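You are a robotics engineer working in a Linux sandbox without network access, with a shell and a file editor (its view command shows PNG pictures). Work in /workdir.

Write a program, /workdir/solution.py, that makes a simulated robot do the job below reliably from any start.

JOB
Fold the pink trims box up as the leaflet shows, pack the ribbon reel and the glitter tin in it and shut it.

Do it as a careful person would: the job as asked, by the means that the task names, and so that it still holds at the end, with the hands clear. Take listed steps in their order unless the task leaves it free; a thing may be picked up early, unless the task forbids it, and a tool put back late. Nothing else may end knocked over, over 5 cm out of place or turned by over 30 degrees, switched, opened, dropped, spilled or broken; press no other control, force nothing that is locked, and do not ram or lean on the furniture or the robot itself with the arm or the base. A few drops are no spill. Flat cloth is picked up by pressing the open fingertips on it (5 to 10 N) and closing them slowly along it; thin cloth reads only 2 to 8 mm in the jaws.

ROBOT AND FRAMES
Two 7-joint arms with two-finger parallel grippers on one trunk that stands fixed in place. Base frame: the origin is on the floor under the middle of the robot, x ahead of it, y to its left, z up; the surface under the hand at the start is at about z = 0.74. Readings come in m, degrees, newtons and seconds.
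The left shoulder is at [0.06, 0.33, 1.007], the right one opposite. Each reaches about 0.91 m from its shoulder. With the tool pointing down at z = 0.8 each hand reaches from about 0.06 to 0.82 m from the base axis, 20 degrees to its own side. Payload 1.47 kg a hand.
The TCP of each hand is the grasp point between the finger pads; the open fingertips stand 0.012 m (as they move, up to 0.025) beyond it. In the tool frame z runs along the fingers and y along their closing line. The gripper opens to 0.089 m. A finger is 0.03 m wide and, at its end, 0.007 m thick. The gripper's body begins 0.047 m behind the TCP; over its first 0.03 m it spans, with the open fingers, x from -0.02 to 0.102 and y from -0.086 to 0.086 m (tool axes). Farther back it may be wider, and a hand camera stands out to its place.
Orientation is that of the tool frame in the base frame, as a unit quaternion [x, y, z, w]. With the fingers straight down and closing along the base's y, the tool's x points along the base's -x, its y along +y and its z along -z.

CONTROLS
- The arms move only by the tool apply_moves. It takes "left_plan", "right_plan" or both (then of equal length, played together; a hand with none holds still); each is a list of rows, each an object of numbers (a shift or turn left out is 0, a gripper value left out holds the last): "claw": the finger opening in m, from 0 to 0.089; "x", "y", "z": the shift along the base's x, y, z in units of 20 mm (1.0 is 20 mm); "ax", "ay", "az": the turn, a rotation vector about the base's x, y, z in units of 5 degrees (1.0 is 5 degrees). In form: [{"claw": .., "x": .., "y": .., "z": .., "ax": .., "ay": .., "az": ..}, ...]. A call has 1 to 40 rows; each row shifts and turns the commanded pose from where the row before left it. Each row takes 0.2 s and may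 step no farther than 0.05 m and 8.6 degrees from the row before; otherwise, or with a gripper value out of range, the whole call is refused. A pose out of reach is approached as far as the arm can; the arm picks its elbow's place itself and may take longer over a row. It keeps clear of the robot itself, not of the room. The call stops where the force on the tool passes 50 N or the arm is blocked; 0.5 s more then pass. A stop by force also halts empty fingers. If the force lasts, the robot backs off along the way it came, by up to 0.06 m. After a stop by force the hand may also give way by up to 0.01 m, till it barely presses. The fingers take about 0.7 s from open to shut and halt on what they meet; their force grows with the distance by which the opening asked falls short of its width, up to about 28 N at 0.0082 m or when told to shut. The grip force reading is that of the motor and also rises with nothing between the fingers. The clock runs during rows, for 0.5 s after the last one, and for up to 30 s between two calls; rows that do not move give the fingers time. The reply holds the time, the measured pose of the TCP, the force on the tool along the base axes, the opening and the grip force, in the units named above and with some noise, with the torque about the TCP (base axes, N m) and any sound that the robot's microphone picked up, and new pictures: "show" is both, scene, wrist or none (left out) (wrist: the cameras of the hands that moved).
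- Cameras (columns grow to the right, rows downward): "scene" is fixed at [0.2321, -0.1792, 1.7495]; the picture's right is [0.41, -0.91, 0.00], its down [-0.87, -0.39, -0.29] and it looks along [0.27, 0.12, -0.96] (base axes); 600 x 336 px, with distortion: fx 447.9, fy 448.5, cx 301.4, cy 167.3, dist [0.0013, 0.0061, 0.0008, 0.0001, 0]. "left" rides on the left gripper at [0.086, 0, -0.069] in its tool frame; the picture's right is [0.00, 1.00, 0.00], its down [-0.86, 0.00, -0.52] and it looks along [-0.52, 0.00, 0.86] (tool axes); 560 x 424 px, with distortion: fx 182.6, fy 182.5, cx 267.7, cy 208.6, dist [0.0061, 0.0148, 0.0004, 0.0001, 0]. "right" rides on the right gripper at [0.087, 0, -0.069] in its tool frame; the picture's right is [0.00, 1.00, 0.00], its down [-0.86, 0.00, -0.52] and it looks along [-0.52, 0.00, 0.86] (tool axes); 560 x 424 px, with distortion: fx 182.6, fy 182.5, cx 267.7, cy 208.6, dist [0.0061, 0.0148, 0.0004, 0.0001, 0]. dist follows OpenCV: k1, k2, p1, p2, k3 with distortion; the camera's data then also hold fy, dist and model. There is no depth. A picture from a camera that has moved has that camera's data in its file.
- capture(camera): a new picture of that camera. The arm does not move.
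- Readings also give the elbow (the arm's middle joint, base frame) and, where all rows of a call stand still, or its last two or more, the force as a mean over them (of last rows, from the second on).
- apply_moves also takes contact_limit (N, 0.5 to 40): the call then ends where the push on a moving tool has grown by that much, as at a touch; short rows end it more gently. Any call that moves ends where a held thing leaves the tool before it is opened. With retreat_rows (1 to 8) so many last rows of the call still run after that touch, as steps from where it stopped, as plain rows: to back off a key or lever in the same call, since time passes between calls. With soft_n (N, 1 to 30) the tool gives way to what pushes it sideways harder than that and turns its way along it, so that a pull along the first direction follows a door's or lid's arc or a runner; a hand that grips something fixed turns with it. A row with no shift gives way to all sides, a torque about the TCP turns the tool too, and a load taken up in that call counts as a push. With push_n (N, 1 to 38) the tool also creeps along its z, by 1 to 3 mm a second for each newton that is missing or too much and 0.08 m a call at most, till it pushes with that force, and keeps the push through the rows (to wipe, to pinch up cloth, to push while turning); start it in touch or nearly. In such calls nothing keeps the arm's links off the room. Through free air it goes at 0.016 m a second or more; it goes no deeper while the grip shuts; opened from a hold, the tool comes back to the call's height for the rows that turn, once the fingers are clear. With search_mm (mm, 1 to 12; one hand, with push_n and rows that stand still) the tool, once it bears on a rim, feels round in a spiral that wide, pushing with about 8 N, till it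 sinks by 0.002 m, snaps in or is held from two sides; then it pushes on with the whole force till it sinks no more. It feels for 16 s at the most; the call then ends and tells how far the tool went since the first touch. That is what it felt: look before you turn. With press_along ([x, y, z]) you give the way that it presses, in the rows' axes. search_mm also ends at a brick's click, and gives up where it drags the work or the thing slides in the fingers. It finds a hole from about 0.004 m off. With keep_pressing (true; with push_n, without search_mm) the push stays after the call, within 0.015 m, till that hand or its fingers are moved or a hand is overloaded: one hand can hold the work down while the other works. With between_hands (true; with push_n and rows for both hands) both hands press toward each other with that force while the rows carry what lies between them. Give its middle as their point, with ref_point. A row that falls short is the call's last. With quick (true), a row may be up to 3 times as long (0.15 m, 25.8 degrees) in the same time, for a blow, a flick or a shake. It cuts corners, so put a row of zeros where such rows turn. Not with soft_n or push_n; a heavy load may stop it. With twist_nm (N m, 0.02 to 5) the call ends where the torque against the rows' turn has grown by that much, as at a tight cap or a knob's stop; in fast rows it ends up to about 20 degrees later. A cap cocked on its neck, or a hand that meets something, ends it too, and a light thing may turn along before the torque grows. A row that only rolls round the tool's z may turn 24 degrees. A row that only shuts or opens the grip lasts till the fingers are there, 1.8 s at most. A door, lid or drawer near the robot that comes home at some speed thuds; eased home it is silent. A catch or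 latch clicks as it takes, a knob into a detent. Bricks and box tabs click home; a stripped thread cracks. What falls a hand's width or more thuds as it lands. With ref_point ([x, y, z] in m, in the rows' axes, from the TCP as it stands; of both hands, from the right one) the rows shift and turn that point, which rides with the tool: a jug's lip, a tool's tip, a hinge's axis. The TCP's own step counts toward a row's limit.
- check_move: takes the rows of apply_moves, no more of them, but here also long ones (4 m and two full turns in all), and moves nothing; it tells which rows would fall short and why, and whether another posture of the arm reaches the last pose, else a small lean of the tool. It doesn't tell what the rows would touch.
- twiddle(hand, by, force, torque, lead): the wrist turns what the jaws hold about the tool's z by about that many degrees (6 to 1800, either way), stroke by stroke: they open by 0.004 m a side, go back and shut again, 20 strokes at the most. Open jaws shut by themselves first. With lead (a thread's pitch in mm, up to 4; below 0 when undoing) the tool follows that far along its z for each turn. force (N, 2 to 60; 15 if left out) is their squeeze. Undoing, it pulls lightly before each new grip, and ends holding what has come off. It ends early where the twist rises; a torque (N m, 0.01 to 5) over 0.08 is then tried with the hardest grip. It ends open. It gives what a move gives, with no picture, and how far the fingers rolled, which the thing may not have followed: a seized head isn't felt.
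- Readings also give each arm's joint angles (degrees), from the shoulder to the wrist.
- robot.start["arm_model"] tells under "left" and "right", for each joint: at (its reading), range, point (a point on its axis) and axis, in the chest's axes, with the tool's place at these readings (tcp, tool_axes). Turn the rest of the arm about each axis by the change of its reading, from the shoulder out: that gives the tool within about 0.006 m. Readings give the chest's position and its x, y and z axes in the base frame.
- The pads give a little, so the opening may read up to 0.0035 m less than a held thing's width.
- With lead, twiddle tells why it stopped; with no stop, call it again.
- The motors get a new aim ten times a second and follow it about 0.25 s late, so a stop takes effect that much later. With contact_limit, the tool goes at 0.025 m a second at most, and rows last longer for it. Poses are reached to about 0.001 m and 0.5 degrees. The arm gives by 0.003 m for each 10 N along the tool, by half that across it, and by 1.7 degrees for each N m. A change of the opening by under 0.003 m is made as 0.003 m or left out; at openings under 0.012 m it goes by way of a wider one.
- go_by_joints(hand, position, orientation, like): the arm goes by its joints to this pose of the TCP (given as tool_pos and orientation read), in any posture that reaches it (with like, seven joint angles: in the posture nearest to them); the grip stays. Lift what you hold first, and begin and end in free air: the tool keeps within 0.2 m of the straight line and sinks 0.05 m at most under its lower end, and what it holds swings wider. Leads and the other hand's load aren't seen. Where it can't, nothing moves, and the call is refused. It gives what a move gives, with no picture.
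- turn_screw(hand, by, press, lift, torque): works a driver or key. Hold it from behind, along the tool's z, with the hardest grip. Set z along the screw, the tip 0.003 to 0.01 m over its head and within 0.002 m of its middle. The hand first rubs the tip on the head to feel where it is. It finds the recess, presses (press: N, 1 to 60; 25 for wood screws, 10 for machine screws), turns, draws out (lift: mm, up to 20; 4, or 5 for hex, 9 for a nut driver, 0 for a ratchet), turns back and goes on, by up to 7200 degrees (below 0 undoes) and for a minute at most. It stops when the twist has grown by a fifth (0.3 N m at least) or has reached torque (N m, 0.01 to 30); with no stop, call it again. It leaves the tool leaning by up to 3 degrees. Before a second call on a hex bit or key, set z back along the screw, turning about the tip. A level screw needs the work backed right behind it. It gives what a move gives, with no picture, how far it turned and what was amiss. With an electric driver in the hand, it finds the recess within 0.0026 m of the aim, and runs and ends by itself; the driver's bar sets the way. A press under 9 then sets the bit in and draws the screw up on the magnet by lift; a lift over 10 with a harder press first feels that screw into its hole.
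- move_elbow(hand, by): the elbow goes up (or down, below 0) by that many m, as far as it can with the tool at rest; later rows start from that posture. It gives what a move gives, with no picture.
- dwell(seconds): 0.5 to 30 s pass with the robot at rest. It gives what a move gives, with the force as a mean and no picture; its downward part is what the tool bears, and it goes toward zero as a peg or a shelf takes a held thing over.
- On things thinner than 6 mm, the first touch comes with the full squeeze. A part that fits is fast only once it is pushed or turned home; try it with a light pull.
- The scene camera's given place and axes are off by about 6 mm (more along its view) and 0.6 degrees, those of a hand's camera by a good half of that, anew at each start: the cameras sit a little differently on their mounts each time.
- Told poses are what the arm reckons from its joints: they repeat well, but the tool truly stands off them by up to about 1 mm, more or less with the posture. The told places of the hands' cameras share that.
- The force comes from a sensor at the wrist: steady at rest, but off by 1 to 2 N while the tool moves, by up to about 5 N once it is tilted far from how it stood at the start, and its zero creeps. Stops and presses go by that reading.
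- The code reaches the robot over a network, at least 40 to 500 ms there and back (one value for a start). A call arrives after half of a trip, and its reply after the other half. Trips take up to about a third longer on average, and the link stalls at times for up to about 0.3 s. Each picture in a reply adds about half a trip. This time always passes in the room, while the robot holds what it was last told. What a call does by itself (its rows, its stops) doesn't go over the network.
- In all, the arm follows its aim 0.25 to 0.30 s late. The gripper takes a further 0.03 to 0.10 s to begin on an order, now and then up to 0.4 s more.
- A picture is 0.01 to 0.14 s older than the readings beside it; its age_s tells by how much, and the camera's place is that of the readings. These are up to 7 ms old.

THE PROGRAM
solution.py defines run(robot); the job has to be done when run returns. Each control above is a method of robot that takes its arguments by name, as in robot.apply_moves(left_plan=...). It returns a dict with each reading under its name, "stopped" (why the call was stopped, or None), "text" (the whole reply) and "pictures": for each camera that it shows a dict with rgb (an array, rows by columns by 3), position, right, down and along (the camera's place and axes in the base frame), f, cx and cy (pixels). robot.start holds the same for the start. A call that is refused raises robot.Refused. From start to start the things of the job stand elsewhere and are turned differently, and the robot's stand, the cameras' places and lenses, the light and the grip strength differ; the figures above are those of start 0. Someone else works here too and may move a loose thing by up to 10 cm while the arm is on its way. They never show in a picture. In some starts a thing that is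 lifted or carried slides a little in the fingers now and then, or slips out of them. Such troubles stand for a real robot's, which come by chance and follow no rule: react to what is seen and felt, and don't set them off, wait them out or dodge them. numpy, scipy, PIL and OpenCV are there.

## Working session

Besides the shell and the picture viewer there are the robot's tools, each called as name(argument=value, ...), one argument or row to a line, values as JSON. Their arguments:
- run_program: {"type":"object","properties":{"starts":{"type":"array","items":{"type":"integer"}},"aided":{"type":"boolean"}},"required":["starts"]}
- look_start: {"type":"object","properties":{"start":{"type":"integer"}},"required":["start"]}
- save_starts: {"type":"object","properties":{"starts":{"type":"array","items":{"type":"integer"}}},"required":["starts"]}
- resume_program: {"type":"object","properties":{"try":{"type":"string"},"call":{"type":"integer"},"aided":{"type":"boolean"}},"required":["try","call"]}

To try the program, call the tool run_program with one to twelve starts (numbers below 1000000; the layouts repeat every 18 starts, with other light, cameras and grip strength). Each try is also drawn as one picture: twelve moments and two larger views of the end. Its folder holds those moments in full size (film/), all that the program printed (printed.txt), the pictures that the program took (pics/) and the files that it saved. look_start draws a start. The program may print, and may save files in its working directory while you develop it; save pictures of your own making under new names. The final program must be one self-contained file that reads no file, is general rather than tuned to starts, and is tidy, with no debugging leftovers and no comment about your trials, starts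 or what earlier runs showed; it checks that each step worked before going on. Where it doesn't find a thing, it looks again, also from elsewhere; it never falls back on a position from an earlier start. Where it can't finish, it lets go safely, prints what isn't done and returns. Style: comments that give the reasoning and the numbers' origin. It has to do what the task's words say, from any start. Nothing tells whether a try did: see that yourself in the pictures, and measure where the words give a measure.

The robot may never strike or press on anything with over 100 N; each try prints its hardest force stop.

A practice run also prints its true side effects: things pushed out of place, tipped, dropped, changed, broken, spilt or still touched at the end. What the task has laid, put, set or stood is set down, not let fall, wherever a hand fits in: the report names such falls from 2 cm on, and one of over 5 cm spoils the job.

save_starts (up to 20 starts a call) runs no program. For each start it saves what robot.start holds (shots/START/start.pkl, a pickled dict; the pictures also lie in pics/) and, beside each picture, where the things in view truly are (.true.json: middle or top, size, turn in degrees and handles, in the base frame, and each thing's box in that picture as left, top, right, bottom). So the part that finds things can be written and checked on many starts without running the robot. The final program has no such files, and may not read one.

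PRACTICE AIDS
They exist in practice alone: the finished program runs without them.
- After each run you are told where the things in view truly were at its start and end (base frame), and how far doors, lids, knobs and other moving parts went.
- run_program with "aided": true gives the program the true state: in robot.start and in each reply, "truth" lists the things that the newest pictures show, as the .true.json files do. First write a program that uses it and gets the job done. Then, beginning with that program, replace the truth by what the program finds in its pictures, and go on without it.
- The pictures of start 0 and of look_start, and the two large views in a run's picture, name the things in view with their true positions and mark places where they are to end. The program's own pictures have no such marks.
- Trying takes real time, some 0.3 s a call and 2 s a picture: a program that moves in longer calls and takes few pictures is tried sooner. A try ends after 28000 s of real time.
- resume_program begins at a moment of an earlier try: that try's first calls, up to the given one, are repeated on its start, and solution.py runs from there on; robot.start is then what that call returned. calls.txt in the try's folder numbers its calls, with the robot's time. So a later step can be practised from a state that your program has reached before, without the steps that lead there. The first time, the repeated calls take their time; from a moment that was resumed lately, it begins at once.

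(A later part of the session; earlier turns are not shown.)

```bash
cd /workdir/src; cat c_rig.py d_plan.py e_moves.py
```

```text
from b_sight import *

# ---------------------------------------------------------------------------------------
# Moving the hands.

ROW_KEYS = ("x", "y", "z", "ax", "ay", "az")
SHIFT_UNIT, TURN_UNIT = 20.0, 5.0


class Rig:
    """The robot in room coordinates, with a record of the poses last asked of it."""

    def __init__(self, robot):
        self.robot = robot
        self.reading = robot.start
        self.arms = {hand: Arm(robot.start, hand) for hand in HANDS}
        self.aim = {hand: self.pose(hand) for hand in HANDS}
        self.cameras = {}
        self.clicks = 0

    def pose(self, hand):
        p = np.array(self.reading[hand + "_tool_pos"]) * 1000 - TABLE * Z
        R = Rotation.from_quat(self.reading[hand + "_orientation"]).as_matrix()
        return Way(p, R, float(np.clip(self.reading[hand + "_width"] * 1000, 0, OPEN)))

    def force(self, hand):
        return np.array(self.reading[hand + "_wrist_force"])

    def joints(self, hand):
        return np.array(self.reading[hand + "_joint angles"])

    def note(self, reading):
        self.reading = reading
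        self.clicks += sum(line.count("click") for line in reading["text"].splitlines() if "heard" in line)

    def view(self, name, picture=None):
        picture = picture or self.robot.capture(camera=name)["pictures"][name]
        if name not in self.cameras:
            self.cameras[name] = Camera(name, picture)
        balls = [np.column_stack([self.arms[hand].balls(self.joints(hand), self.pose(hand).width)[0], ARM_RADII])
                 for hand in HANDS]
        return View(self.cameras[name], picture, np.vstack(balls))

    def rows(self, hand, ways, step, swing):
        """Rows through the poses, each with the number of the pose it leads to. The robot keeps
        two decimals, so the rows are rounded here and what is lost is carried on to the next."""
        p, R, width = self.aim[hand][:3]
        rows = []
        for number, way in enumerate(ways):
            p0, R0 = p, R
            spin = Rotation.from_matrix(way.R @ R0.T).as_rotvec(degrees=True)
            count = int(max(way.rows, np.ceil(np.linalg.norm(way.p - p0) / step),
                            np.ceil(np.linalg.norm(spin) / swing)))
            for part in np.arange(1, count + 1) / count:
                goal = Rotation.from_rotvec(spin * part, degrees=True) * Rotation.from_matrix(R0 @ R.T)
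                shift = np.round((p0 + (way.p - p0) * part - p) / SHIFT_UNIT, 2)
                twist = np.round(goal.as_rotvec(degrees=True) / TURN_UNIT, 2)
                p = p + shift * SHIFT_UNIT
                R = Rotation.from_rotvec(twist * TURN_UNIT, degrees=True).as_matrix() @ R
                row = dict(zip(ROW_KEYS, map(float, [*shift, *twist])))
                if abs(way.width - width) > 0.6:
                    row["claw"] = round(float(np.clip(way.width, 0, OPEN)) / 1000, 4)
                rows.append((row, number))
            width = way.width
        return rows, Way(p, R, width)

    def move(self, hand, ways, step=35, swing=8, holding=False, **options):
        """Take a hand through poses. Tells whether a touch that was asked for ended the move;
        any other stop is a Miss."""
        for _ in range(6):
            rows, end = self.rows(hand, ways, step, swing)
            for first in range(0, len(rows), 40):
                plan = [row for row, _ in rows[first:first + 40]]
                self.note(self.robot.apply_moves(**{hand + "_plan": plan}, **options))
                LOG(self, hand, end, options)  #DEV
                text = self.reading["text"]
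                if self.reading["stopped"] or "out of reach" in text:
                    break
            else:
                # A hand that presses finds its own depth.
                self.aim[hand] = self.pose(hand)._replace(width=end.width) if "push_n" in options else end
                return False
            self.aim[hand] = self.pose(hand)
            if "as much as was asked" in text:
                self.aim[hand] = self.aim[hand]._replace(width=end.width)
                return True
            # Card that pries at empty fingers passes for a held thing that is lost again.
            row = re.search(r"stopped in row (\d+)", text)
            if holding or "left the tool" not in text or not row:
                break
            ways = ways[rows[min(first + int(row[1]), len(rows)) - 1][1]:]
        raise Miss(f"the {hand} hand was stopped: {self.reading['stopped'] or 'out of reach'}")

    def shift(self, hand, by, width=None, rows=1, **options):
        aim = self.aim[hand]
        return self.move(hand, [Way(aim.p + by, aim.R, aim.width if width is None else width, rows)], **options)

    def jump(self, hand, way, joints):
        """Go to a pose by the joints, in the given posture."""
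        try:
            self.note(self.robot.go_by_joints(
                hand=hand, position=[float(v) for v in (way.p + TABLE * Z) / 1000],
                orientation=[float(v) for v in Rotation.from_matrix(way.R).as_quat()],
                like=[float(v) for v in joints]))
        except self.robot.Refused as refusal:
            raise Miss(f"the {hand} arm found no way: {refusal}") from None
        LOG(self, hand, way, {'like': joints})  #DEV
        if self.reading["stopped"]:
            self.aim[hand] = self.pose(hand)
            raise Miss(f"the {hand} arm was stopped: {self.reading['stopped']}")
        self.aim[hand] = way._replace(width=self.aim[hand].width)

    def wait(self, seconds):
        for part in np.diff(np.append(np.arange(0, seconds, 30), seconds)):
            self.note(self.robot.dwell(seconds=float(part)))

#DEV
class Dev:
    n=0; job=None; loud=False; tag=''; truth={}; new={}; file=None
np.set_printoptions(precision=1,suppress=True,linewidth=200)
def SAY(*a):
    if Dev.file is None: Dev.file=open('dev.txt','w',buffering=1)
    print('#%d'%Dev.n,*a,file=Dev.file)
def ANGLES(T=None):
    T=Dev.new if T is None else T
    ab=lambda n:''.join(w[0] for w in n.split()).upper() if ' ' in n else n
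    b=T.get('')
    return ' '.join('%s=%.0f'%(ab(n),q['now']) for n,q in sorted(T.items()) if abs(q.get('now',0))>0.9)+(' tilt%d'%b['tilt'] if b and b.get('tilt') else '')
def LOG(rig,hand,end,options):
    r=rig.reading
    ex=[l for l in r['text'].split('\n') if not l.startswith(('time','left_','right_','chest','left joints allow','right joints allow','stops so far'))]
    w=rig.pose(hand); B=Dev.job.box if Dev.job and Dev.job.box else Place(0,0,0)
    o='  %s tip%s e%s F%s w%.0f'%(hand[0],B.from_room(w.p+w.R[:,2]*tip_reach(w.width)),(w.p-end.p)@B.R,rig.force(hand)@B.R,w.width)
    if 'like' in options:
        d=np.abs(options['like']-rig.joints(hand)).max()
        o='  %s jump %s'%(hand[0],rig.joints(hand).round().astype(int))+(' LIKE %s'%np.round(options['like']).astype(int) if d>25 else '')
    if 'show' in options: o+=' '+ANGLES()
    if ex: o+=' :: '+' '.join(ex).replace('the force on the tool changed by as much as was asked; the commanded pose now lies on the row\'s line, as far along as the tool got','TOUCH')[:200]
    SAY(o)
from c_rig import *

# ---------------------------------------------------------------------------------------
# Choosing hands and postures, and getting there.

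SWIVELS = (0, -35, 35, -65, 65)
# Where each hand waits: on its own side, above everything but the leaflet.
PARKS = {"left": (300, 350, 230), "right": (240, -560, 230)}
GOOD = 35.0  # so many degrees or mm to spare are as good as any more


class Room:
    """What stands in the way: the leaflet, and upright blocks (place, half sizes, height)."""

    def __init__(self):
        self.leaflet = None
        self.blocks = {"mast": (Place(-95, 0, 0), (35, 35), 1500),
                       "left pedestal": (Place(60, 330, 0), (60, 60), 250),
                       "right pedestal": (Place(60, -330, 0), (60, 60), 250)}

    def gaps(self, points):
        """How far each point is from the nearest of them."""
        gap = np.inf
        for place, half, height in self.blocks.values():
            beyond = np.abs(place.from_room(points)) - [*half, height]
            gap = np.minimum(gap, np.linalg.norm(np.maximum(beyond, 0), axis=-1) + np.minimum(beyond.max(-1), 0))
        if self.leaflet:
            # The sheet leans back on a stand, so all behind it counts as solid.
            local = self.leaflet.from_room(points)
            before = local @ unit(np.cross(LEAFLET_RISE, V))
            gap = np.minimum(gap, np.maximum.reduce(
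                [before, np.abs(local[..., 1]) - LEAFLET_HALF, local[..., 2] - LEAFLET_RISE[2]]))
        return gap


# One way of doing a thing: poses in the box frame, what the doer needs to know of it, and a
# handicap in degrees or mm to spare.
Option = namedtuple("Option", "ways detail handicap", defaults=[None, 0.0])
Choice = namedtuple("Choice", "hand option joints")


class Planner:
    def __init__(self, rig, room):
        self.rig, self.room = rig, room
        self.out = list(HANDS)
        self.parks = {}
        for hand in HANDS:
            way = tips_at(PARKS[hand], upright(U), OPEN)
            self.parks[hand] = way, rig.arms[hand].solve(way.p, way.R, 0)[0][0]

    def postures(self, hand, box, options, swivels):
        """All options that a hand can follow with one of the swivels, coming from its waiting
        place: their numbers, first joint angles, what they have to spare, handicaps and balls."""
        arm = self.rig.arms[hand]
        numbers = np.tile(np.arange(len(options)), len(swivels))
        swivels = np.repeat(swivels, len(options))
        p, R, width = (np.array([[way[i] for way in option.ways] for option in options])[numbers]
                       for i in range(3))
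        joints, ease = arm.solve(box.to_room(p), box.R @ R, np.repeat(swivels, width.shape[1]))
        joints, ease = joints.reshape(*width.shape, 7), ease.reshape(width.shape).min(1)
        # Neighbouring poses must not lie on the two sides of a joint's dead zone.
        fit = (ease > 0) & (np.abs(np.diff(joints, axis=1)).max((1, 2), initial=0) < 120)
        numbers, swivels, width, joints, ease = (values[fit] for values in (numbers, swivels, width, joints, ease))

        parts = np.linspace(0.3, 0.85, 4)[:, None]
        path = np.concatenate([self.parks[hand][1] * (1 - parts) + joints[:, :1] * parts, joints], 1)
        balls = arm.balls(path, np.pad(width, [(0, 0), (4, 0)], "edge").ravel())
        waiting = self.rig.arms[other(hand)].balls(self.parks[other(hand)][1], OPEN)
        room = np.minimum.reduce([(self.room.gaps(balls) - ARM_RADII).min(1),
                                  (balls[..., 2] - ARM_RADII)[:, FINGER_BALLS:].min(1),
                                  gaps(balls, ARM_RADII, waiting, ARM_RADII)])
        # The balls are a little larger than the robot, so a gap of nothing still has some to spare.
        spare = np.minimum(np.minimum(GOOD, ease), 2 * room.reshape(path.shape[:2]).min(1) + 15)
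        handicaps = np.array([option.handicap for option in options])[numbers] + 0.08 * np.abs(swivels)
        return numbers, joints[:, 0], spare, handicaps, balls.reshape(*path.shape[:2], len(ARM_RADII), 3)

    def choose(self, box, works, holds=None, pairing=None, hands=HANDS):
        """Pick a working hand and one of `works`, and for the other hand one of `holds`, so that
        both have the most to spare. `pairing(work)` gives a further handicap for each hold."""
        best, result = -np.inf, None
        for hand in hands:
            numbers, joints, spare, handicaps, balls = self.postures(hand, box, works, SWIVELS)
            holding = None
            for i in np.argsort(handicaps - spare)[:16]:
                if spare[i] - handicaps[i] <= best or spare[i] <= 0:
                    continue
                work = Choice(hand, works[numbers[i]], joints[i])
                if holds is None:
                    best, result = spare[i] - handicaps[i], (work, None)
                    continue
                holding = holding or self.postures(other(hand), box, holds, SWIVELS[:3])
                hold_numbers, hold_joints, hold_spare, hold_handicaps, hold_balls = holding
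                apart = gaps(hold_balls[:, -1], ARM_RADII, balls[i], np.tile(ARM_RADII, len(balls[i])))
                least = np.minimum(np.minimum(hold_spare, spare[i]), 1.5 * apart)
                scores = np.where(least > 0, least - handicaps[i] - hold_handicaps, -np.inf)
                if pairing:
                    scores -= pairing(work.option)[hold_numbers]
                if scores.max(initial=-np.inf) > best:
                    top = scores.argmax()
                    best, result = scores[top], (work, Choice(other(hand), holds[hold_numbers[top]], hold_joints[top]))
                    self.least = least[top]  #DEV
        self.score = best  #DEV
        if result is None:
            raise Miss("no posture of the arms reaches there")
        return result

    def rise(self, hand, height):
        """Lift a hand straight up until all of it is so high."""
        short = height - underside(self.rig.pose(hand))
        if short > 10:
            self.rig.shift(hand, short * Z)

    def travel(self, hand, way, joints):
        """Go by the joints; if the robot finds no way, go in two halves."""
        try:
            self.rig.jump(hand, way, joints)
        except Miss:
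            if self.rig.reading["stopped"]:
                raise
            middle = (self.rig.joints(hand) + joints) / 2
            p, R, *_ = self.rig.arms[hand].forward(middle)
            self.rig.jump(hand, Way(p[0] + 40 * Z, R[0], way.width), middle)
            self.rig.jump(hand, way, joints)

    def withdraw(self, height, keep=None):
        """Send the hands back to their waiting places, the last to come going first."""
        for hand in [hand for hand in self.out[::-1] if hand != keep]:
            self.rise(hand, height)
            self.travel(hand, *self.parks[hand])
            self.out.remove(hand)

    def enter(self, box, choice):
        """Bring a hand from its waiting place to the first pose of its option."""
        way = box.carry(choice.option.ways[0])
        if abs(way.width - self.rig.aim[choice.hand].width) > 0.6:
            self.rig.shift(choice.hand, 0, way.width)
        self.out.append(choice.hand)
        self.travel(choice.hand, way, choice.joints)
from d_plan import *

# ---------------------------------------------------------------------------------------
# The hands' paths, in the box frame. An open finger folds inward under a push on its back
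# or its end, so card is pushed either with a pad or with both fingers shut together.


class Edge(namedtuple("Edge", "hinge out length along camera")):
    """A free edge, `length` out from its crease, as one finger of an open hand lifts it.
    `along` is the way of that finger's rear corner, `camera` the side of the hand's camera."""

    def scooping(self, corner, depth, z, tilt, roll, yaw, rows):
        """The pad's front (-1) or rear (1) corner, `depth` in from the edge and z above the table."""
        sense = np.cross(self.out, self.along) @ Z
        R = turn(Z, yaw * sense) @ lean(self.out, tilt) @ lean(self.along, roll) @ upright(self.camera)
        point = self.hinge + (self.length - depth) * self.out + 15 * corner * self.along + z * Z
        return pad_at(point, R, OPEN, self.out, rows, corner * self.along)

    def beside(self, depth, z):
        """The pad faces the edge, with its front corner lowest and nearest."""
        return self.scooping(-1, depth, z, 10, -3, -5, 3)

    def under(self, depth, z):
        """Card that lies flat offers no gap. But pressed against the edge, the front corner
        lifts it by friction as the finger rolls; the rear corner stays on the table, is then
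        turned in under the lifted edge, and takes it on its leaning pad."""
        return [self.scooping(-1, depth, z + 30 * sin(14), 13, 14, -5, 3),
                self.scooping(1, depth + 1, z + 1.3, 22, 14, 3, 2),
                self.scooping(1, depth + 2.5, z + 4, 25, 7, 2, 2)]

    def point(self, angle, radius):
        """A point on the panel's outer face when it stands at an angle."""
        return (self.hinge + self.out * (radius * cos(angle) + CARD / 2 * sin(angle))
                + Z * (CARD / 2 + radius * sin(angle) - CARD / 2 * cos(angle)))

    def carrying(self, angle, rows=1):
        """The pad leans 25 degrees under the edge, with its end a little below it, and keeps
        3 mm of push in hand for the give of the arm."""
        slope = max(angle, 65)
        inset = min(1, 0.3 + angle / 45) * (6 + 0.06 * self.length)
        end = self.point(angle, self.length) - inset * (cos(slope) * self.out + sin(slope) * Z) - 3 * self.out
        return pad_at(end, lean(self.out, 25) @ upright(self.camera), OPEN, self.out, rows)

    def arc(self, first, last):
        """From the first angle to the last: in steps of 8 mm while the edge is low, then longer."""
        angles = [first]
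        while angles[-1] < last:
            step = np.degrees(8 / self.length) if len(angles) < 5 else min(12, np.degrees(28 / self.length))
            angles.append(min(last, angles[-1] + step))
        return [self.carrying(angle) for angle in angles]

    def pressing(self, angle, tilt=10, rows=2):
        """The shut fingers on the outer face, 9 mm from the edge."""
        return tips_at(self.point(angle, self.length - 9), lean(self.out, tilt) @ upright(self.camera), 0, rows)


def ear_way(side, end, camera, angle, rows=2):
    """Shut fingers, upright, against an ear that is folded in by an angle, 38 mm from its crease."""
    along = end * V * cos(angle) - side * U * sin(angle)
    normal = side * U * cos(angle) + end * V * sin(angle)
    R = upright(camera)
    # The two fingers together are 30 by 22 mm across.
    clear = CARD / 2 + np.abs(normal @ R[:, :2]) @ [15, 11]
    return tips_at([side * SIDE_HINGE, end * EAR_HINGE, 22] + 38 * along + clear * normal, R, 0, rows)


def roll_ways(u, camera, wall):
    """Shut fingers push the front wall upright from the angle `wall`, then take the inner wall
    over and down, 40 mm from its crease: with their leading edge until it is level, and with
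    the trailing one from there."""
    def tips(v, z, tilt, edge):
        R = lean(-V, tilt) @ upright(camera)
        return tips_at([u, v, z], R, 0, 2, (15 * edge * np.sign(R[1, 0]), 0))

    def inner(angle):
        # The 7 mm of the wall's top take the first 80% of the bend.
        top = min(90, 0.8 * angle)
        return (-WALL_HINGE + 7.2 * sin(top) + 40 * sin(angle) - CARD / 2 * cos(angle),
                54.3 + 7.2 * cos(top) + 40 * cos(angle) + CARD / 2 * sin(angle))

    ways = [tips(-WALL_HINGE - 111 * cos(wall) - 12, 111 * sin(wall) - 16, 20, 1)]
    ways += [tips(-WALL_HINGE - 98 * cos(angle) - CARD / 2, 98 * sin(angle) - 3, tilt, 1)
             for angle, tilt in ((max(60, wall), 20), (75, 20), (90, 10))]
    ways += [tips(*inner(25), 5, 1), tips(*inner(50), 5, 1), tips(-15, 76, 0, 1)]
    return ways + [tips(*inner(angle), tilt, -1) for angle, tilt in (
        (90, 0), (105, 0), (120, 0), (135, -3), (150, -6), (165, -8), (180, -8))]


def on_lid(angle, radius, depth=-CARD / 2):
    """A point `radius` from the lid's crease and `depth` under it, with the back wall upright."""
    return np.array([0, WALL_HINGE - radius * sin(angle) - depth * cos(angle),
                     54.8 + radius * cos(angle) - depth * sin(angle)])


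def lid_way(camera, angle, radius, tilt, width=OPEN, rows=2):
    """The rear finger's pad on the outside of the lid, the hand leaning to the front."""
    return pad_at(on_lid(angle, radius), lean(-V, tilt) @ upright(camera), width, V, rows)


def tuck_way(camera, angle):
    """One pad on the lid and the other on its flap: the flap is bent in to 108 degrees, so
    that it passes inside the front wall."""
    lid, flap = on_lid(angle, 102), on_lid(angle, 134.5 + 26 * cos(108), 26 * sin(108))
    span = lid - flap
    return lid_way(camera, angle, 102, np.degrees(np.arctan2(span[2], span[1])), np.linalg.norm(span))


def pressing_poses(points):
    """Poses of a shut hand whose fingertips rest on the given points, leaning every way."""
    for point, tilt, toward, camera in product(points, (20, 32, 44), range(0, 360, 30), range(0, 360, 45)):
        R = lean(heading(toward), tilt) @ upright(heading(camera))
        # The two shut fingertips make a face of 30 by 10 mm, which touches with its lowest corner.
        low = R @ [-15 * np.sign(R[2, 0].round(3)), -5 * np.sign(R[2, 1].round(3)), 0]
        yield tips_at(point - low, R, 0), point, tilt


def view_way(target, side, tilt, height):
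    """A hand's camera above a target, to the given side of it. The fingers hide what lies more
    than 40 degrees ahead of straight down and the picture ends 18 degrees behind, so the target
    is put 15 degrees ahead."""
    R = lean(side, tilt) @ upright(side)
    eye = target + height * Z + side * height * np.tan(np.radians(15 + tilt))
    return Way(eye - R @ CAMERA_MOUNT, R, OPEN)
```

```bash
cd /workdir/src; cat f_job.py
```

```text
from e_moves import *

# ---------------------------------------------------------------------------------------
# The work.

ATTEMPTS = 5
DOWN = [0.0, 0.0, -1.0]
# Where the hands look from when a thing is not in the pictures so far.
LOOKOUTS = [((430, -180), U), ((430, 150), U), ((620, -150), -U), ((600, 150), -U), ((380, -380), U)]
ROLLED = {"front wall": 90, "wall top": 80, "inner wall": 99}
PACKED_AT = {"ribbon reel": (36, 2), "glitter tin": (-36, 2)}


class Bench:
    """Looking, holding and moving the box: what all steps have in common."""

    def __init__(self, robot):
        self.rig, self.room = Rig(robot), Room()
        self.planner = Planner(self.rig, self.room)
        self.box = None
        self.angles = {}  # of the panels that are off the table
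        self.outcomes = []  # how the last attempt may have left them, the hoped-for way first
        self.pinching = None  # the hand that has a side between its fingers, and that side
        self.table_front = 0.0  # the table is known to reach so near to the robot
        self.attempt = 0
        self.dice = np.random.default_rng(0)

    def angle(self, name):
        return self.angles.get(name, 0)

    def go(self, hand, ways, **options):
        return self.rig.move(hand, [self.box.carry(way) for way in ways], **options)

    def top(self):
        """A height at which a hand passes over the card."""
        return max(card_points(self.angles)[:, 2].max(), 25) + 55

    def hover(self, way, top=None):
        return raised(way, (top or self.top()) - underside(way))

    def let_go(self):
        """Free the card and send both hands away."""
        if self.pinching:
            hand = self.pinching[0]
            self.planner.withdraw(self.top(), keep=hand)
            self.rig.shift(hand, 0, 46, rows=4)
            self.pinching = None
        self.planner.withdraw(self.top())

    # -- looking

    def look_at(self, target, sides, height=300, hands=HANDS):
        """A picture of a spot in the room from above, if possible from one of the given sides."""
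        options = [Option([view_way(np.array([*target[:2], 0]), heading(angle), tilt, height)], heading(angle),
                          0.4 * tilt + 15 * (1 - max(heading(angle) @ side for side in sides)))
                   for angle, tilt in product(range(0, 360, 15), (0, 15, 30))]
        choice, _ = self.planner.choose(Place(0, 0, 0), options, hands=hands)
        self.planner.withdraw(self.top())
        self.planner.enter(Place(0, 0, 0), choice)
        return self.rig.view(choice.hand)

    def seek(self, what, find, least, views):
        """Find a thing in the views, or else in further ones taken from elsewhere."""
        place, score = find(views)
        for target, side in LOOKOUTS:
            if score >= least:
                break
            views = [*views[-2:], self.look_at(target, [side])]
            place, score = find(views)
        SAY('seek', what, np.array(place), '%.2f' % score)  #DEV
        if score < least:
            raise GiveUp(f"the {what} is nowhere to be seen")
        return place

    def look_round(self):
        """Find everything. The flat blank, seen from several sides, also tells how the cameras
        sit on their mounts."""
        self.let_go()
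        views = [self.rig.view("scene")]
        box = self.seek("box", lambda views: find_box(views, {}), 0.85, views)
        self.room.leaflet = self.seek("leaflet", find_leaflet, 0.55, views)
        middle = box.to_room(60 * V)
        for hand, angle in product(HANDS, (0, 120, 240)):
            views.append(self.look_at(middle, [heading(angle)], hands=[hand]))
        box = find_box(views[1:], {})[0]
        box, _, share = fit_box(views, box, {}, list(self.rig.cameras.values()), (16, 12, 9, 6, 4, 3, 3))
        SEEN(self, 'calib', box, {}, share, views)  #DEV
        if share < 0.85:
            raise Miss("the pictures of the blank do not agree")
        self.room.leaflet = self.seek("leaflet", find_leaflet, 0.55, views)
        board = self.seek("board", find_board, 0.7, views)
        board = self.seek("board", find_board, 0.7, [self.look_at(board, [U, -U], 260)])
        self.room.blocks["board"] = board, BOARD_HALF, BOARD_TOP + max(item.height for item in ITEMS.values())
        self.table_front = min(board.to_room(rectangle(*BOARD_HALF, 90))[:, 0].min(), box.x - 110)
        self.box = box

    def survey(self):
        """With the hands away, see where the box is and what the last attempt did to it."""
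        self.let_go()
        for _ in range(3):
            views = [self.rig.view("scene"), self.look_at(self.box.to_room(50 * V), [self.box.R @ U, self.box.R @ -U])]
            angles = {**self.angles, **(self.outcomes or [{}])[0]}
            box = fit_box(views, self.box, angles)[0]
            if self.outcomes:
                angles.update(likeliest(views, box, angles, self.outcomes))
            box, fitted, share = fit_box(views, box, angles)
            SEEN(self, 'survey', box, fitted, share, views)  #DEV
            if share > 0.7:
                self.box, self.angles, self.outcomes = box, angles, []
                return
            self.box = self.seek("box", lambda views: find_box(views, angles), 0.7, views)
            self.let_go()
        raise GiveUp("the box does not look as it should")

    def glance(self, hand):
        """From just above the work: is the box still there, and exactly where?"""
        angles = dict(self.angles)
        if self.pinching:
            angles[named(self.pinching[1]) + " side"] = 90
        views = [self.rig.view(hand)]
        box, fitted, share = fit_box(views, self.box, angles, reaches=(12, 9, 6, 4, 3))
        SEEN(self, 'glance', box, fitted, share, views)  #DEV
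        if share < 0.55 or np.linalg.norm(self.box.from_room([box.x, box.y, 0])) > 15:
            raise Miss("the box is not where it was")
        self.box = box

    # -- holding

    def raised_card(self, sweeps):
        card = np.vstack([card_points({**self.angles, **state}, 12) for state in ({}, *sweeps)])
        return card[card[:, 2] > 12]

    def presses(self, points, sweeps):
        """Ways of pressing on one of the points, clear of the card in the states `sweeps`."""
        poses, top = list(pressing_poses(np.array(points, float))), self.top()
        room = gaps(hand_balls(*zip(*(way[:3] for way, _, _ in poses))), HAND_RADII, self.raised_card(sweeps))
        return [Option([self.hover(way, top), way], Hold(point, 0), 0.12 * tilt + max(0, 20 - 2 * gap))
                for (way, point, tilt), gap in zip(poses, room) if gap > 0]

    def pinches(self, sides, spots, toward, tilts, sweeps=(), width=56):
        """Ways of pinching a side at one of the spots (v, z), the hand leaning along it."""
        options, top = [], self.top()
        for side in sides:
            card = self.raised_card([{**state, named(side) + " side": 90} for state in ({}, *sweeps)])
            # The fingers straddle their own wall, upright or still leaning outward.
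            others = card[card[:, 0] * side < SIDE_HINGE - 14]
            for (v, z), tilt, camera in product(spots, tilts, (V, -V)):
                point, R = np.array([side * SIDE_HINGE, v, z]), lean(toward, tilt) @ upright(camera)
                wide, shut = tips_at(point + 3 * side * U, R, width), tips_at(point, R, 0, 3)
                balls = hand_balls(*zip(wide[:3], shut[:3]))
                gap = min(gaps(balls[:, :FINGER_BALLS], HAND_RADII[:FINGER_BALLS] - 3, others).min(),
                          gaps(balls[:, FINGER_BALLS:], HAND_RADII[FINGER_BALLS:], card).min())
                if gap > -2:
                    options.append(Option([self.hover(wide, top), wide, shut], Hold(point, side),
                                          0.12 * abs(tilt) + max(0, 10 - 2 * gap)))
        return options

    def press(self, hand, pose, force):
        if self.go(hand, [raised(pose, 62)]) or self.go(hand, [raised(pose, 3)], contact_limit=5):
            raise Miss("the holding hand met something on its way down")
        free = self.rig.force(hand)
        press = dict(push_n=force, keep_pressing=True, press_along=DOWN)
        self.rig.shift(hand, 0, rows=4, **press)
        # A leaning hand also pushes sideways, which would use up the friction; it gives 1 mm for 2 N.
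        self.rig.shift(hand, (self.rig.force(hand) - free) * [0.5, 0.5, 0], rows=3, **press)

    def pinch(self, hand, side, wide, shut):
        if self.go(hand, [raised(wide, 45)]) or self.go(hand, [wide], contact_limit=5):
            raise Miss("the holding hand met something on its way down")
        self.pinching = hand, side
        # The fingertips reach farther as they close, so the hand backs off step by step.
        closing = [Way(wide.p + (shut.p - wide.p) * np.sqrt(part), wide.R, wide.width * (1 - part))
                   for part in (0.2, 0.4, 0.6, 0.75)]
        self.go(hand, [*closing, shut])
        if not 1.5 < self.rig.pose(hand).width < 7:
            raise Miss("the fingers did not get hold of the side")

    def set_up(self, works, holds=None, pairing=None, press=22):
        """Choose how to do a thing, take hold of the box and bring the working hand over it.
        Later attempts add chance to the handicaps, so that they try other ways."""
        def shaken(options):
            return [option._replace(handicap=option.handicap + self.dice.uniform(0, 8 * self.attempt))
                    for option in options]

        top = self.top()
        works = [option._replace(ways=[self.hover(option.ways[0], top), *option.ways]) for option in works]
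        work, hold = self.planner.choose(self.box, shaken(works), holds and shaken(holds), pairing)
        PLANNED(self, work, hold)  #DEV
        self.planner.withdraw(top)
        if hold:
            self.planner.enter(self.box, hold)
            self.glance(hold.hand)
            if hold.option.detail.side:
                self.pinch(hold.hand, hold.option.detail.side, *hold.option.ways[1:])
            else:
                self.press(hold.hand, hold.option.ways[1], press)
        self.planner.enter(self.box, work)
        self.glance(work.hand)
        self.go(work.hand, work.option.ways[:1])
        return work.hand, work.option.detail

    # -- moving the box

    def awkwardness(self, places):
        """For rows of x, y and yaw: roughly the mm by which the box is off a handy place."""
        x, y, yaw = np.transpose(places)
        card = card_points(self.angles, 25)
        # The fingers need room beside the edges that are still to be lifted.
        card[:, :2] *= 1 + 25 / np.linalg.norm(card[:, :2], axis=1, keepdims=True)
        c, s = cos(yaw)[:, None], sin(yaw)[:, None]
        spots = np.dstack([x[:, None] + c * card[:, 0] - s * card[:, 1], y[:, None] + s * card[:, 0] + c * card[:, 1],
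                           np.tile(card[:, 2], (len(x), 1))])
        crowding = np.maximum(0, 20 - self.room.gaps(spots).min(1))
        cramping = np.maximum(0, 225 + self.room.leaflet.from_room(np.column_stack([x, y, 0 * x]))[:, 0])
        overhang = np.maximum(0, self.table_front + 110 - x)
        return (np.abs(x - 450) + np.abs(y + 60 * cos(yaw)) + 4 * np.abs(wrap(2 * yaw) / 2)
                + 6 * crowding + 2 * cramping + 6 * overhang)

    def handy_place(self):
        """Where the box had better be for both hands, or None if it is nearly as good as it lies."""
        yaw = self.box.yaw - wrap(2 * self.box.yaw) / 2
        places = np.array([self.box, *product(range(340, 700, 10), range(-360, 120, 10), [yaw])])
        costs = self.awkwardness(places)
        return Place(*places[costs.argmin()]) if costs.min() < costs[0] - 45 else None

    def drag(self, goal):
        """Take the box by a raised side and slide it, by a detour if need be."""
        card = card_points(self.angles, 25)
        start, end = np.array(self.box), np.array(goal)
        parts = np.linspace(0, 1, 7)[1:, None]
        routes = [start + (end - start) * parts + 4 * parts * (1 - parts) * [*bulge, 0]
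                  for bulge in product((0, -20, 20, -45), (0, -25, 25, -55))]
        route = max(routes, key=lambda route: min(12, *(
            self.room.gaps(Place(*place).to_room(card)).min() for place in route[:-1])))

        def along(way):
            return [Way(self.box.from_room(place.to_room(way.p)), self.box.R.T @ place.R @ way.R, way.width)
                    for place in map(Place._make, route)]

        sides = [side for side in (1, -1) if self.angle(named(side) + " side") > 55]
        pinches = self.pinches(sides, [(0, 28)], V, (0, -20, 20), width=46)
        hand, (side, wide, shut) = self.set_up([
            Option([wide, shut, *along(shut)[1::2], along(above)[-1]], (hold.side, wide, shut), handicap)
            for (above, wide, shut), hold, handicap in pinches])
        self.pinch(hand, side, wide, shut)
        self.go(hand, along(raised(shut, 0.5)), step=15, swing=2)
        self.box = goal

    def until(self, what, done, attempt):
        """Make attempts at a step until it is seen to be done."""
        for self.attempt in range(ATTEMPTS):
            if done():
                return
            STEP(self, what)  #DEV
            try:
                goal = self.handy_place() if self.angles.get("left side", 0) + self.angles.get("right side", 0) > 55 else None
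                if goal:
                    self.drag(goal)
                    self.survey()
                attempt()
            except Miss as miss:
                print(f"{what}: {miss}")
                SAY('MISS', miss)  #DEV
            self.survey()
        if not done():
            raise GiveUp(f"{what} failed {ATTEMPTS} times")


Hold = namedtuple("Hold", "point side")


def lever(holds):
    """A handicap for holding where the push on an edge would turn the box about the hold."""
    points = np.array([option.detail.point for option in holds])
    return lambda work: 0.1 * np.abs(np.cross(points - work.detail.hinge, work.detail.out)[:, 2])


class Job(Bench):
    """The leaflet's steps. A crease springs back by about half of the most that it was bent; by
    42% if it is kept there for 5 s, and by 40% after 20 s. So panels are bent too far and kept so."""

    def expect(self, name, hoped):
        self.outcomes = [{name: angle} for angle in sorted({hoped, *range(0, 121, 10)}, key=lambda a: abs(a - hoped))]

    def edges(self, hinges, out, length, peak, extra=lambda edge: []):
        """The ways of lifting an edge at one of several places."""
        along = np.cross(Z, out)
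        edges = [Edge(np.array(hinge), out, length, a * along, c * along)
                 for hinge, a, c in product(hinges, (1, -1), (1, -1))]
        return [Option([edge.beside(-5, 0), *edge.under(5, 0)[:2],
                        *map(edge.carrying, np.linspace(30, peak, 3)), *extra(edge)], edge) for edge in edges]

    def lift(self, hand, edge, now, peak, load):
        """Get a finger under an edge that stands at the angle `now`, and carry it up to `peak`."""
        first = np.degrees(np.arcsin(15 / edge.length))
        if now > first:
            start = edge.carrying(now)
            start = start._replace(p=start.p + 20 * edge.out)
            self.go(hand, [self.hover(start), start, *edge.arc(now, peak)])
            return
        # The arm's reckoning is good to 1 mm, a third of the card, so the table is felt for.
        self.go(hand, [edge.beside(-8, 8)])
        free = self.rig.force(hand)
        for z in (0.6, -0.1, -0.8, -1.5):
            self.go(hand, [edge.beside(-6, z)])
            touch = (self.rig.force(hand) - free)[2]
            if touch > 0.8:
                z += (touch - 0.5) / 3.3  # the arm gives 1 mm for 3.3 N along the tool
                break
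        else:
            z = -0.5  # this edge lies beyond the table's
        depth = 1.5 + load / 1.6  # and 1 mm for 1.6 N across it
        for _ in range(4):
            self.go(hand, [edge.beside(depth, z)])
            push = (self.rig.force(hand) - free) @ self.box.R @ edge.out
            if push > load - 1.2:
                break
            depth += (load - push) / 1.6
        else:
            raise Miss("the finger found no edge to lift")
        self.go(hand, edge.under(depth, z) + edge.arc(first, peak))

    def ease_off(self, hand, edge, peak, last):
        """Let a panel back slowly, for a sudden release undoes some of the crease."""
        self.go(hand, [edge.carrying(angle, 2) for angle in np.arange(peak - 12, last - 12, -12)])

    def fold_side(self, side):
        name, out = named(side) + " side", side * U
        holds = self.presses([(-side * u, v, CARD) for u in (0, 30) for v in (-40, 0, 40)], [{name: 90}, {name: 130}])
        hinges = [SIDE_HINGE * out + v * V for v in (-25, 25)]
        hand, edge = self.set_up(self.edges(hinges, out, SIDE_EDGE - SIDE_HINGE, 130), holds, lever(holds))
        self.expect(name, 77)
        self.lift(hand, edge, self.angle(name), 130, 5.5)  # beyond 135 degrees the ears jam
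        self.rig.wait(12)
        self.ease_off(hand, edge, 130, 60)

    def fold_a_side(self):
        """The first side is the one nearer to the robot, unless that fails."""
        self.fold_side(-np.sign(cos(self.box.yaw)) * (-1) ** self.attempt)

    def fold_ear(self, side, end):
        """Front ears must stay short of 90 degrees, to leave room for the inner wall."""
        name = f"{named(side)} {'back' if end > 0 else 'front'} ear"
        peak = 155 if end > 0 else 142
        holds = self.pinches([side], [(-end * v, 28) for v in (15, 30)], -end * V, (20, 32, 44))
        hand, camera = self.set_up([Option([ear_way(side, end, heading(a), angle) for angle in (-25, 60, peak)], heading(a))
                                    for a in range(0, 360, 45)], holds)
        self.expect(name, round(0.57 * peak))
        self.go(hand, [ear_way(side, end, camera, angle) for angle in np.linspace(-25, peak, 11)])
        self.rig.wait(4)
        self.go(hand, [ear_way(side, end, camera, angle) for angle in np.linspace(peak - 15, 60, 6)])

    def raise_front_wall(self):
        holds = self.pinches((1, -1), [(0, 26), (18, 26)], V, (20, 32, 44), [{"front wall": 90}])
        hinges = [u * U - WALL_HINGE * V for u in (-15, 15)]
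        hand, edge = self.set_up(self.edges(hinges, -V, FRONT_EDGE - WALL_HINGE, 90), holds, lever(holds))
        self.expect("front wall", 42)
        self.lift(hand, edge, self.angle("front wall"), 90, 4)
        self.ease_off(hand, edge, 90, 30)

    def roll_wall(self):
        """Roll the inner wall over. Its tabs then scrape along the base, which takes some 16 N,
        so the push is made near the side that is held."""
        wall = self.angle("front wall")
        holds = self.pinches((1, -1), [(0, 26), (18, 26)], V, (20, 32, 44), [{"front wall": 90}])
        points = np.array([option.detail.point for option in holds])
        works = [Option(roll_ways(u, camera, wall)[::3], (u, camera))
                 for u, camera in product((-40, -20, 0, 20, 40), (V, -V))]
        hand, (u, camera) = self.set_up(works, holds, lambda work: 0.3 * np.abs(points[:, 0] - work.detail[0]))
        self.outcomes = [ROLLED] + [{"front wall": a, "wall top": b, "inner wall": c} for a in (30, 45, 60, 75)
                                    for b, c in ((0, 0), (30, 10), (55, 35))]
        ways = roll_ways(u, camera, wall)
        self.go(hand, ways[:1])
        free = self.rig.force(hand)
        for way in ways[1:]:
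            self.go(hand, [way], show="wrist")  #DEV
        for _ in range(9):
            self.rig.shift(hand, self.box.R @ [0, -3, 0.4], rows=2, show="wrist")
            if (self.rig.force(hand) - free) @ self.box.R @ V > 19:
                break
        self.rig.shift(hand, self.box.R @ [0, 25, 0], rows=4, show="wrist")

    def seat_tabs(self):
        """Squeeze the two walls together, then press on their top until the tabs click home."""
        wall = np.array([0, -68.0, 0])
        hand, R = self.set_up([Option([tips_at(wall + 18 * Z, upright(camera), 40)], upright(camera))
                               for camera in (U, -U)])
        if self.go(hand, [tips_at(wall + 18 * Z, R, 40)], contact_limit=5):
            raise Miss("the fingers met the wall on their way down")
        self.go(hand, [tips_at(wall + 18 * Z, R, 20, 3), tips_at(wall + 18 * Z, R, 0, 4)])
        self.go(hand, [tips_at(wall + 18 * Z, R, 30, 4), tips_at(wall + 80 * Z, R, 30), tips_at(wall + 80 * Z, R, 0, 4),
                       tips_at(wall + 2 * V + 62 * Z, R, 0)])
        self.go(hand, [tips_at(wall + 2 * V + 42 * Z, R, 0)], contact_limit=14, show="wrist")

    def fold_on_lid(self, name, hinges, length, points, peak, extra=lambda edge: []):
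        """Lift a panel of the lid, which is pressed down meanwhile or it would come up too."""
        holds = self.presses(points, [{name: angle} for angle in (90, 130, 170)])
        hand, edge = self.set_up(self.edges(hinges, PANELS[name].out, length, peak, extra), holds, lever(holds), 25)
        self.expect(name, 77)
        self.lift(hand, edge, self.angle(name), peak, 6.5)
        return hand, edge

    def fold_wing(self, side):
        """A wing that leans out at all would land on top of the side, so it is bent right over."""
        name = named(side) + " lid wing"
        hand, edge = self.fold_on_lid(
            name, [side * WING_HINGE * U + 208 * V], WING_EDGE - WING_HINGE,
            [(-side * u, v, CARD) for u in (15, 40) for v in (160, 190, 220)], 120, lambda edge: [edge.pressing(174, 5)])
        self.expect(name, 95)
        self.ease_off(hand, edge, 120, 50)
        outside = edge.pressing(35, 15)
        outside = outside._replace(p=outside.p + 14 * edge.out)
        self.go(hand, [raised(edge.carrying(45), 45), raised(outside, 50)._replace(rows=5), outside])
        self.go(hand, [*(edge.pressing(angle, 15) for angle in (60, 85, 110, 135)), edge.pressing(148),
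                       edge.pressing(161, 5), edge.pressing(174, 5), raised(edge.pressing(174, 5), -3)])
        self.rig.wait(2.5)
        self.go(hand, [edge.pressing(angle) for angle in (150, 130, 110, 95, 80, 65)])

    def fold_flap(self):
        """The flap is left leaning out: only its friction on the front wall keeps the lid shut."""
        hand, edge = self.fold_on_lid("lid flap", [FLAP_HINGE * V], FLAP_EDGE - FLAP_HINGE,
                                      [(u, v, CARD) for u in (-25, 0, 25) for v in (150, 175)], 130)
        self.rig.wait(10)
        self.ease_off(hand, edge, 130, 60)

    def fold_up(self):
        def up(*names, least):
            return lambda: any(self.angle(name) >= least for name in names)

        self.until("folding up a side", up("left side", "right side", least=60), self.fold_a_side)
        for side in (1, -1):
            self.until(f"folding up the {named(side)} side", up(named(side) + " side", least=60),
                       lambda: self.fold_side(side))
        for side, (end, word) in product((1, -1), ((-1, "front"), (1, "back"))):
            name = f"{named(side)} {word} ear"
            self.until(f"folding in the {name}", up(name, least=60), lambda: self.fold_ear(side, end))
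        self.until("raising the front wall", up("front wall", least=25), self.raise_front_wall)
        self.until("rolling the inner wall over", up("inner wall", least=90), self.roll_wall)
        self.angles.update({name: 90 for name in self.angles if name.endswith(("side", "front ear"))})
        self.until("pressing the tabs into their slots", lambda: self.rig.clicks >= 2, self.seat_tabs)
        for side in (1, -1):
            name = named(side) + " lid wing"
            self.until(f"folding up the {name}", up(name, least=85), lambda: self.fold_wing(side))
        self.until("folding up the lid flap", up("lid flap", least=60), self.fold_flap)

#DEV
from devlog import *
```

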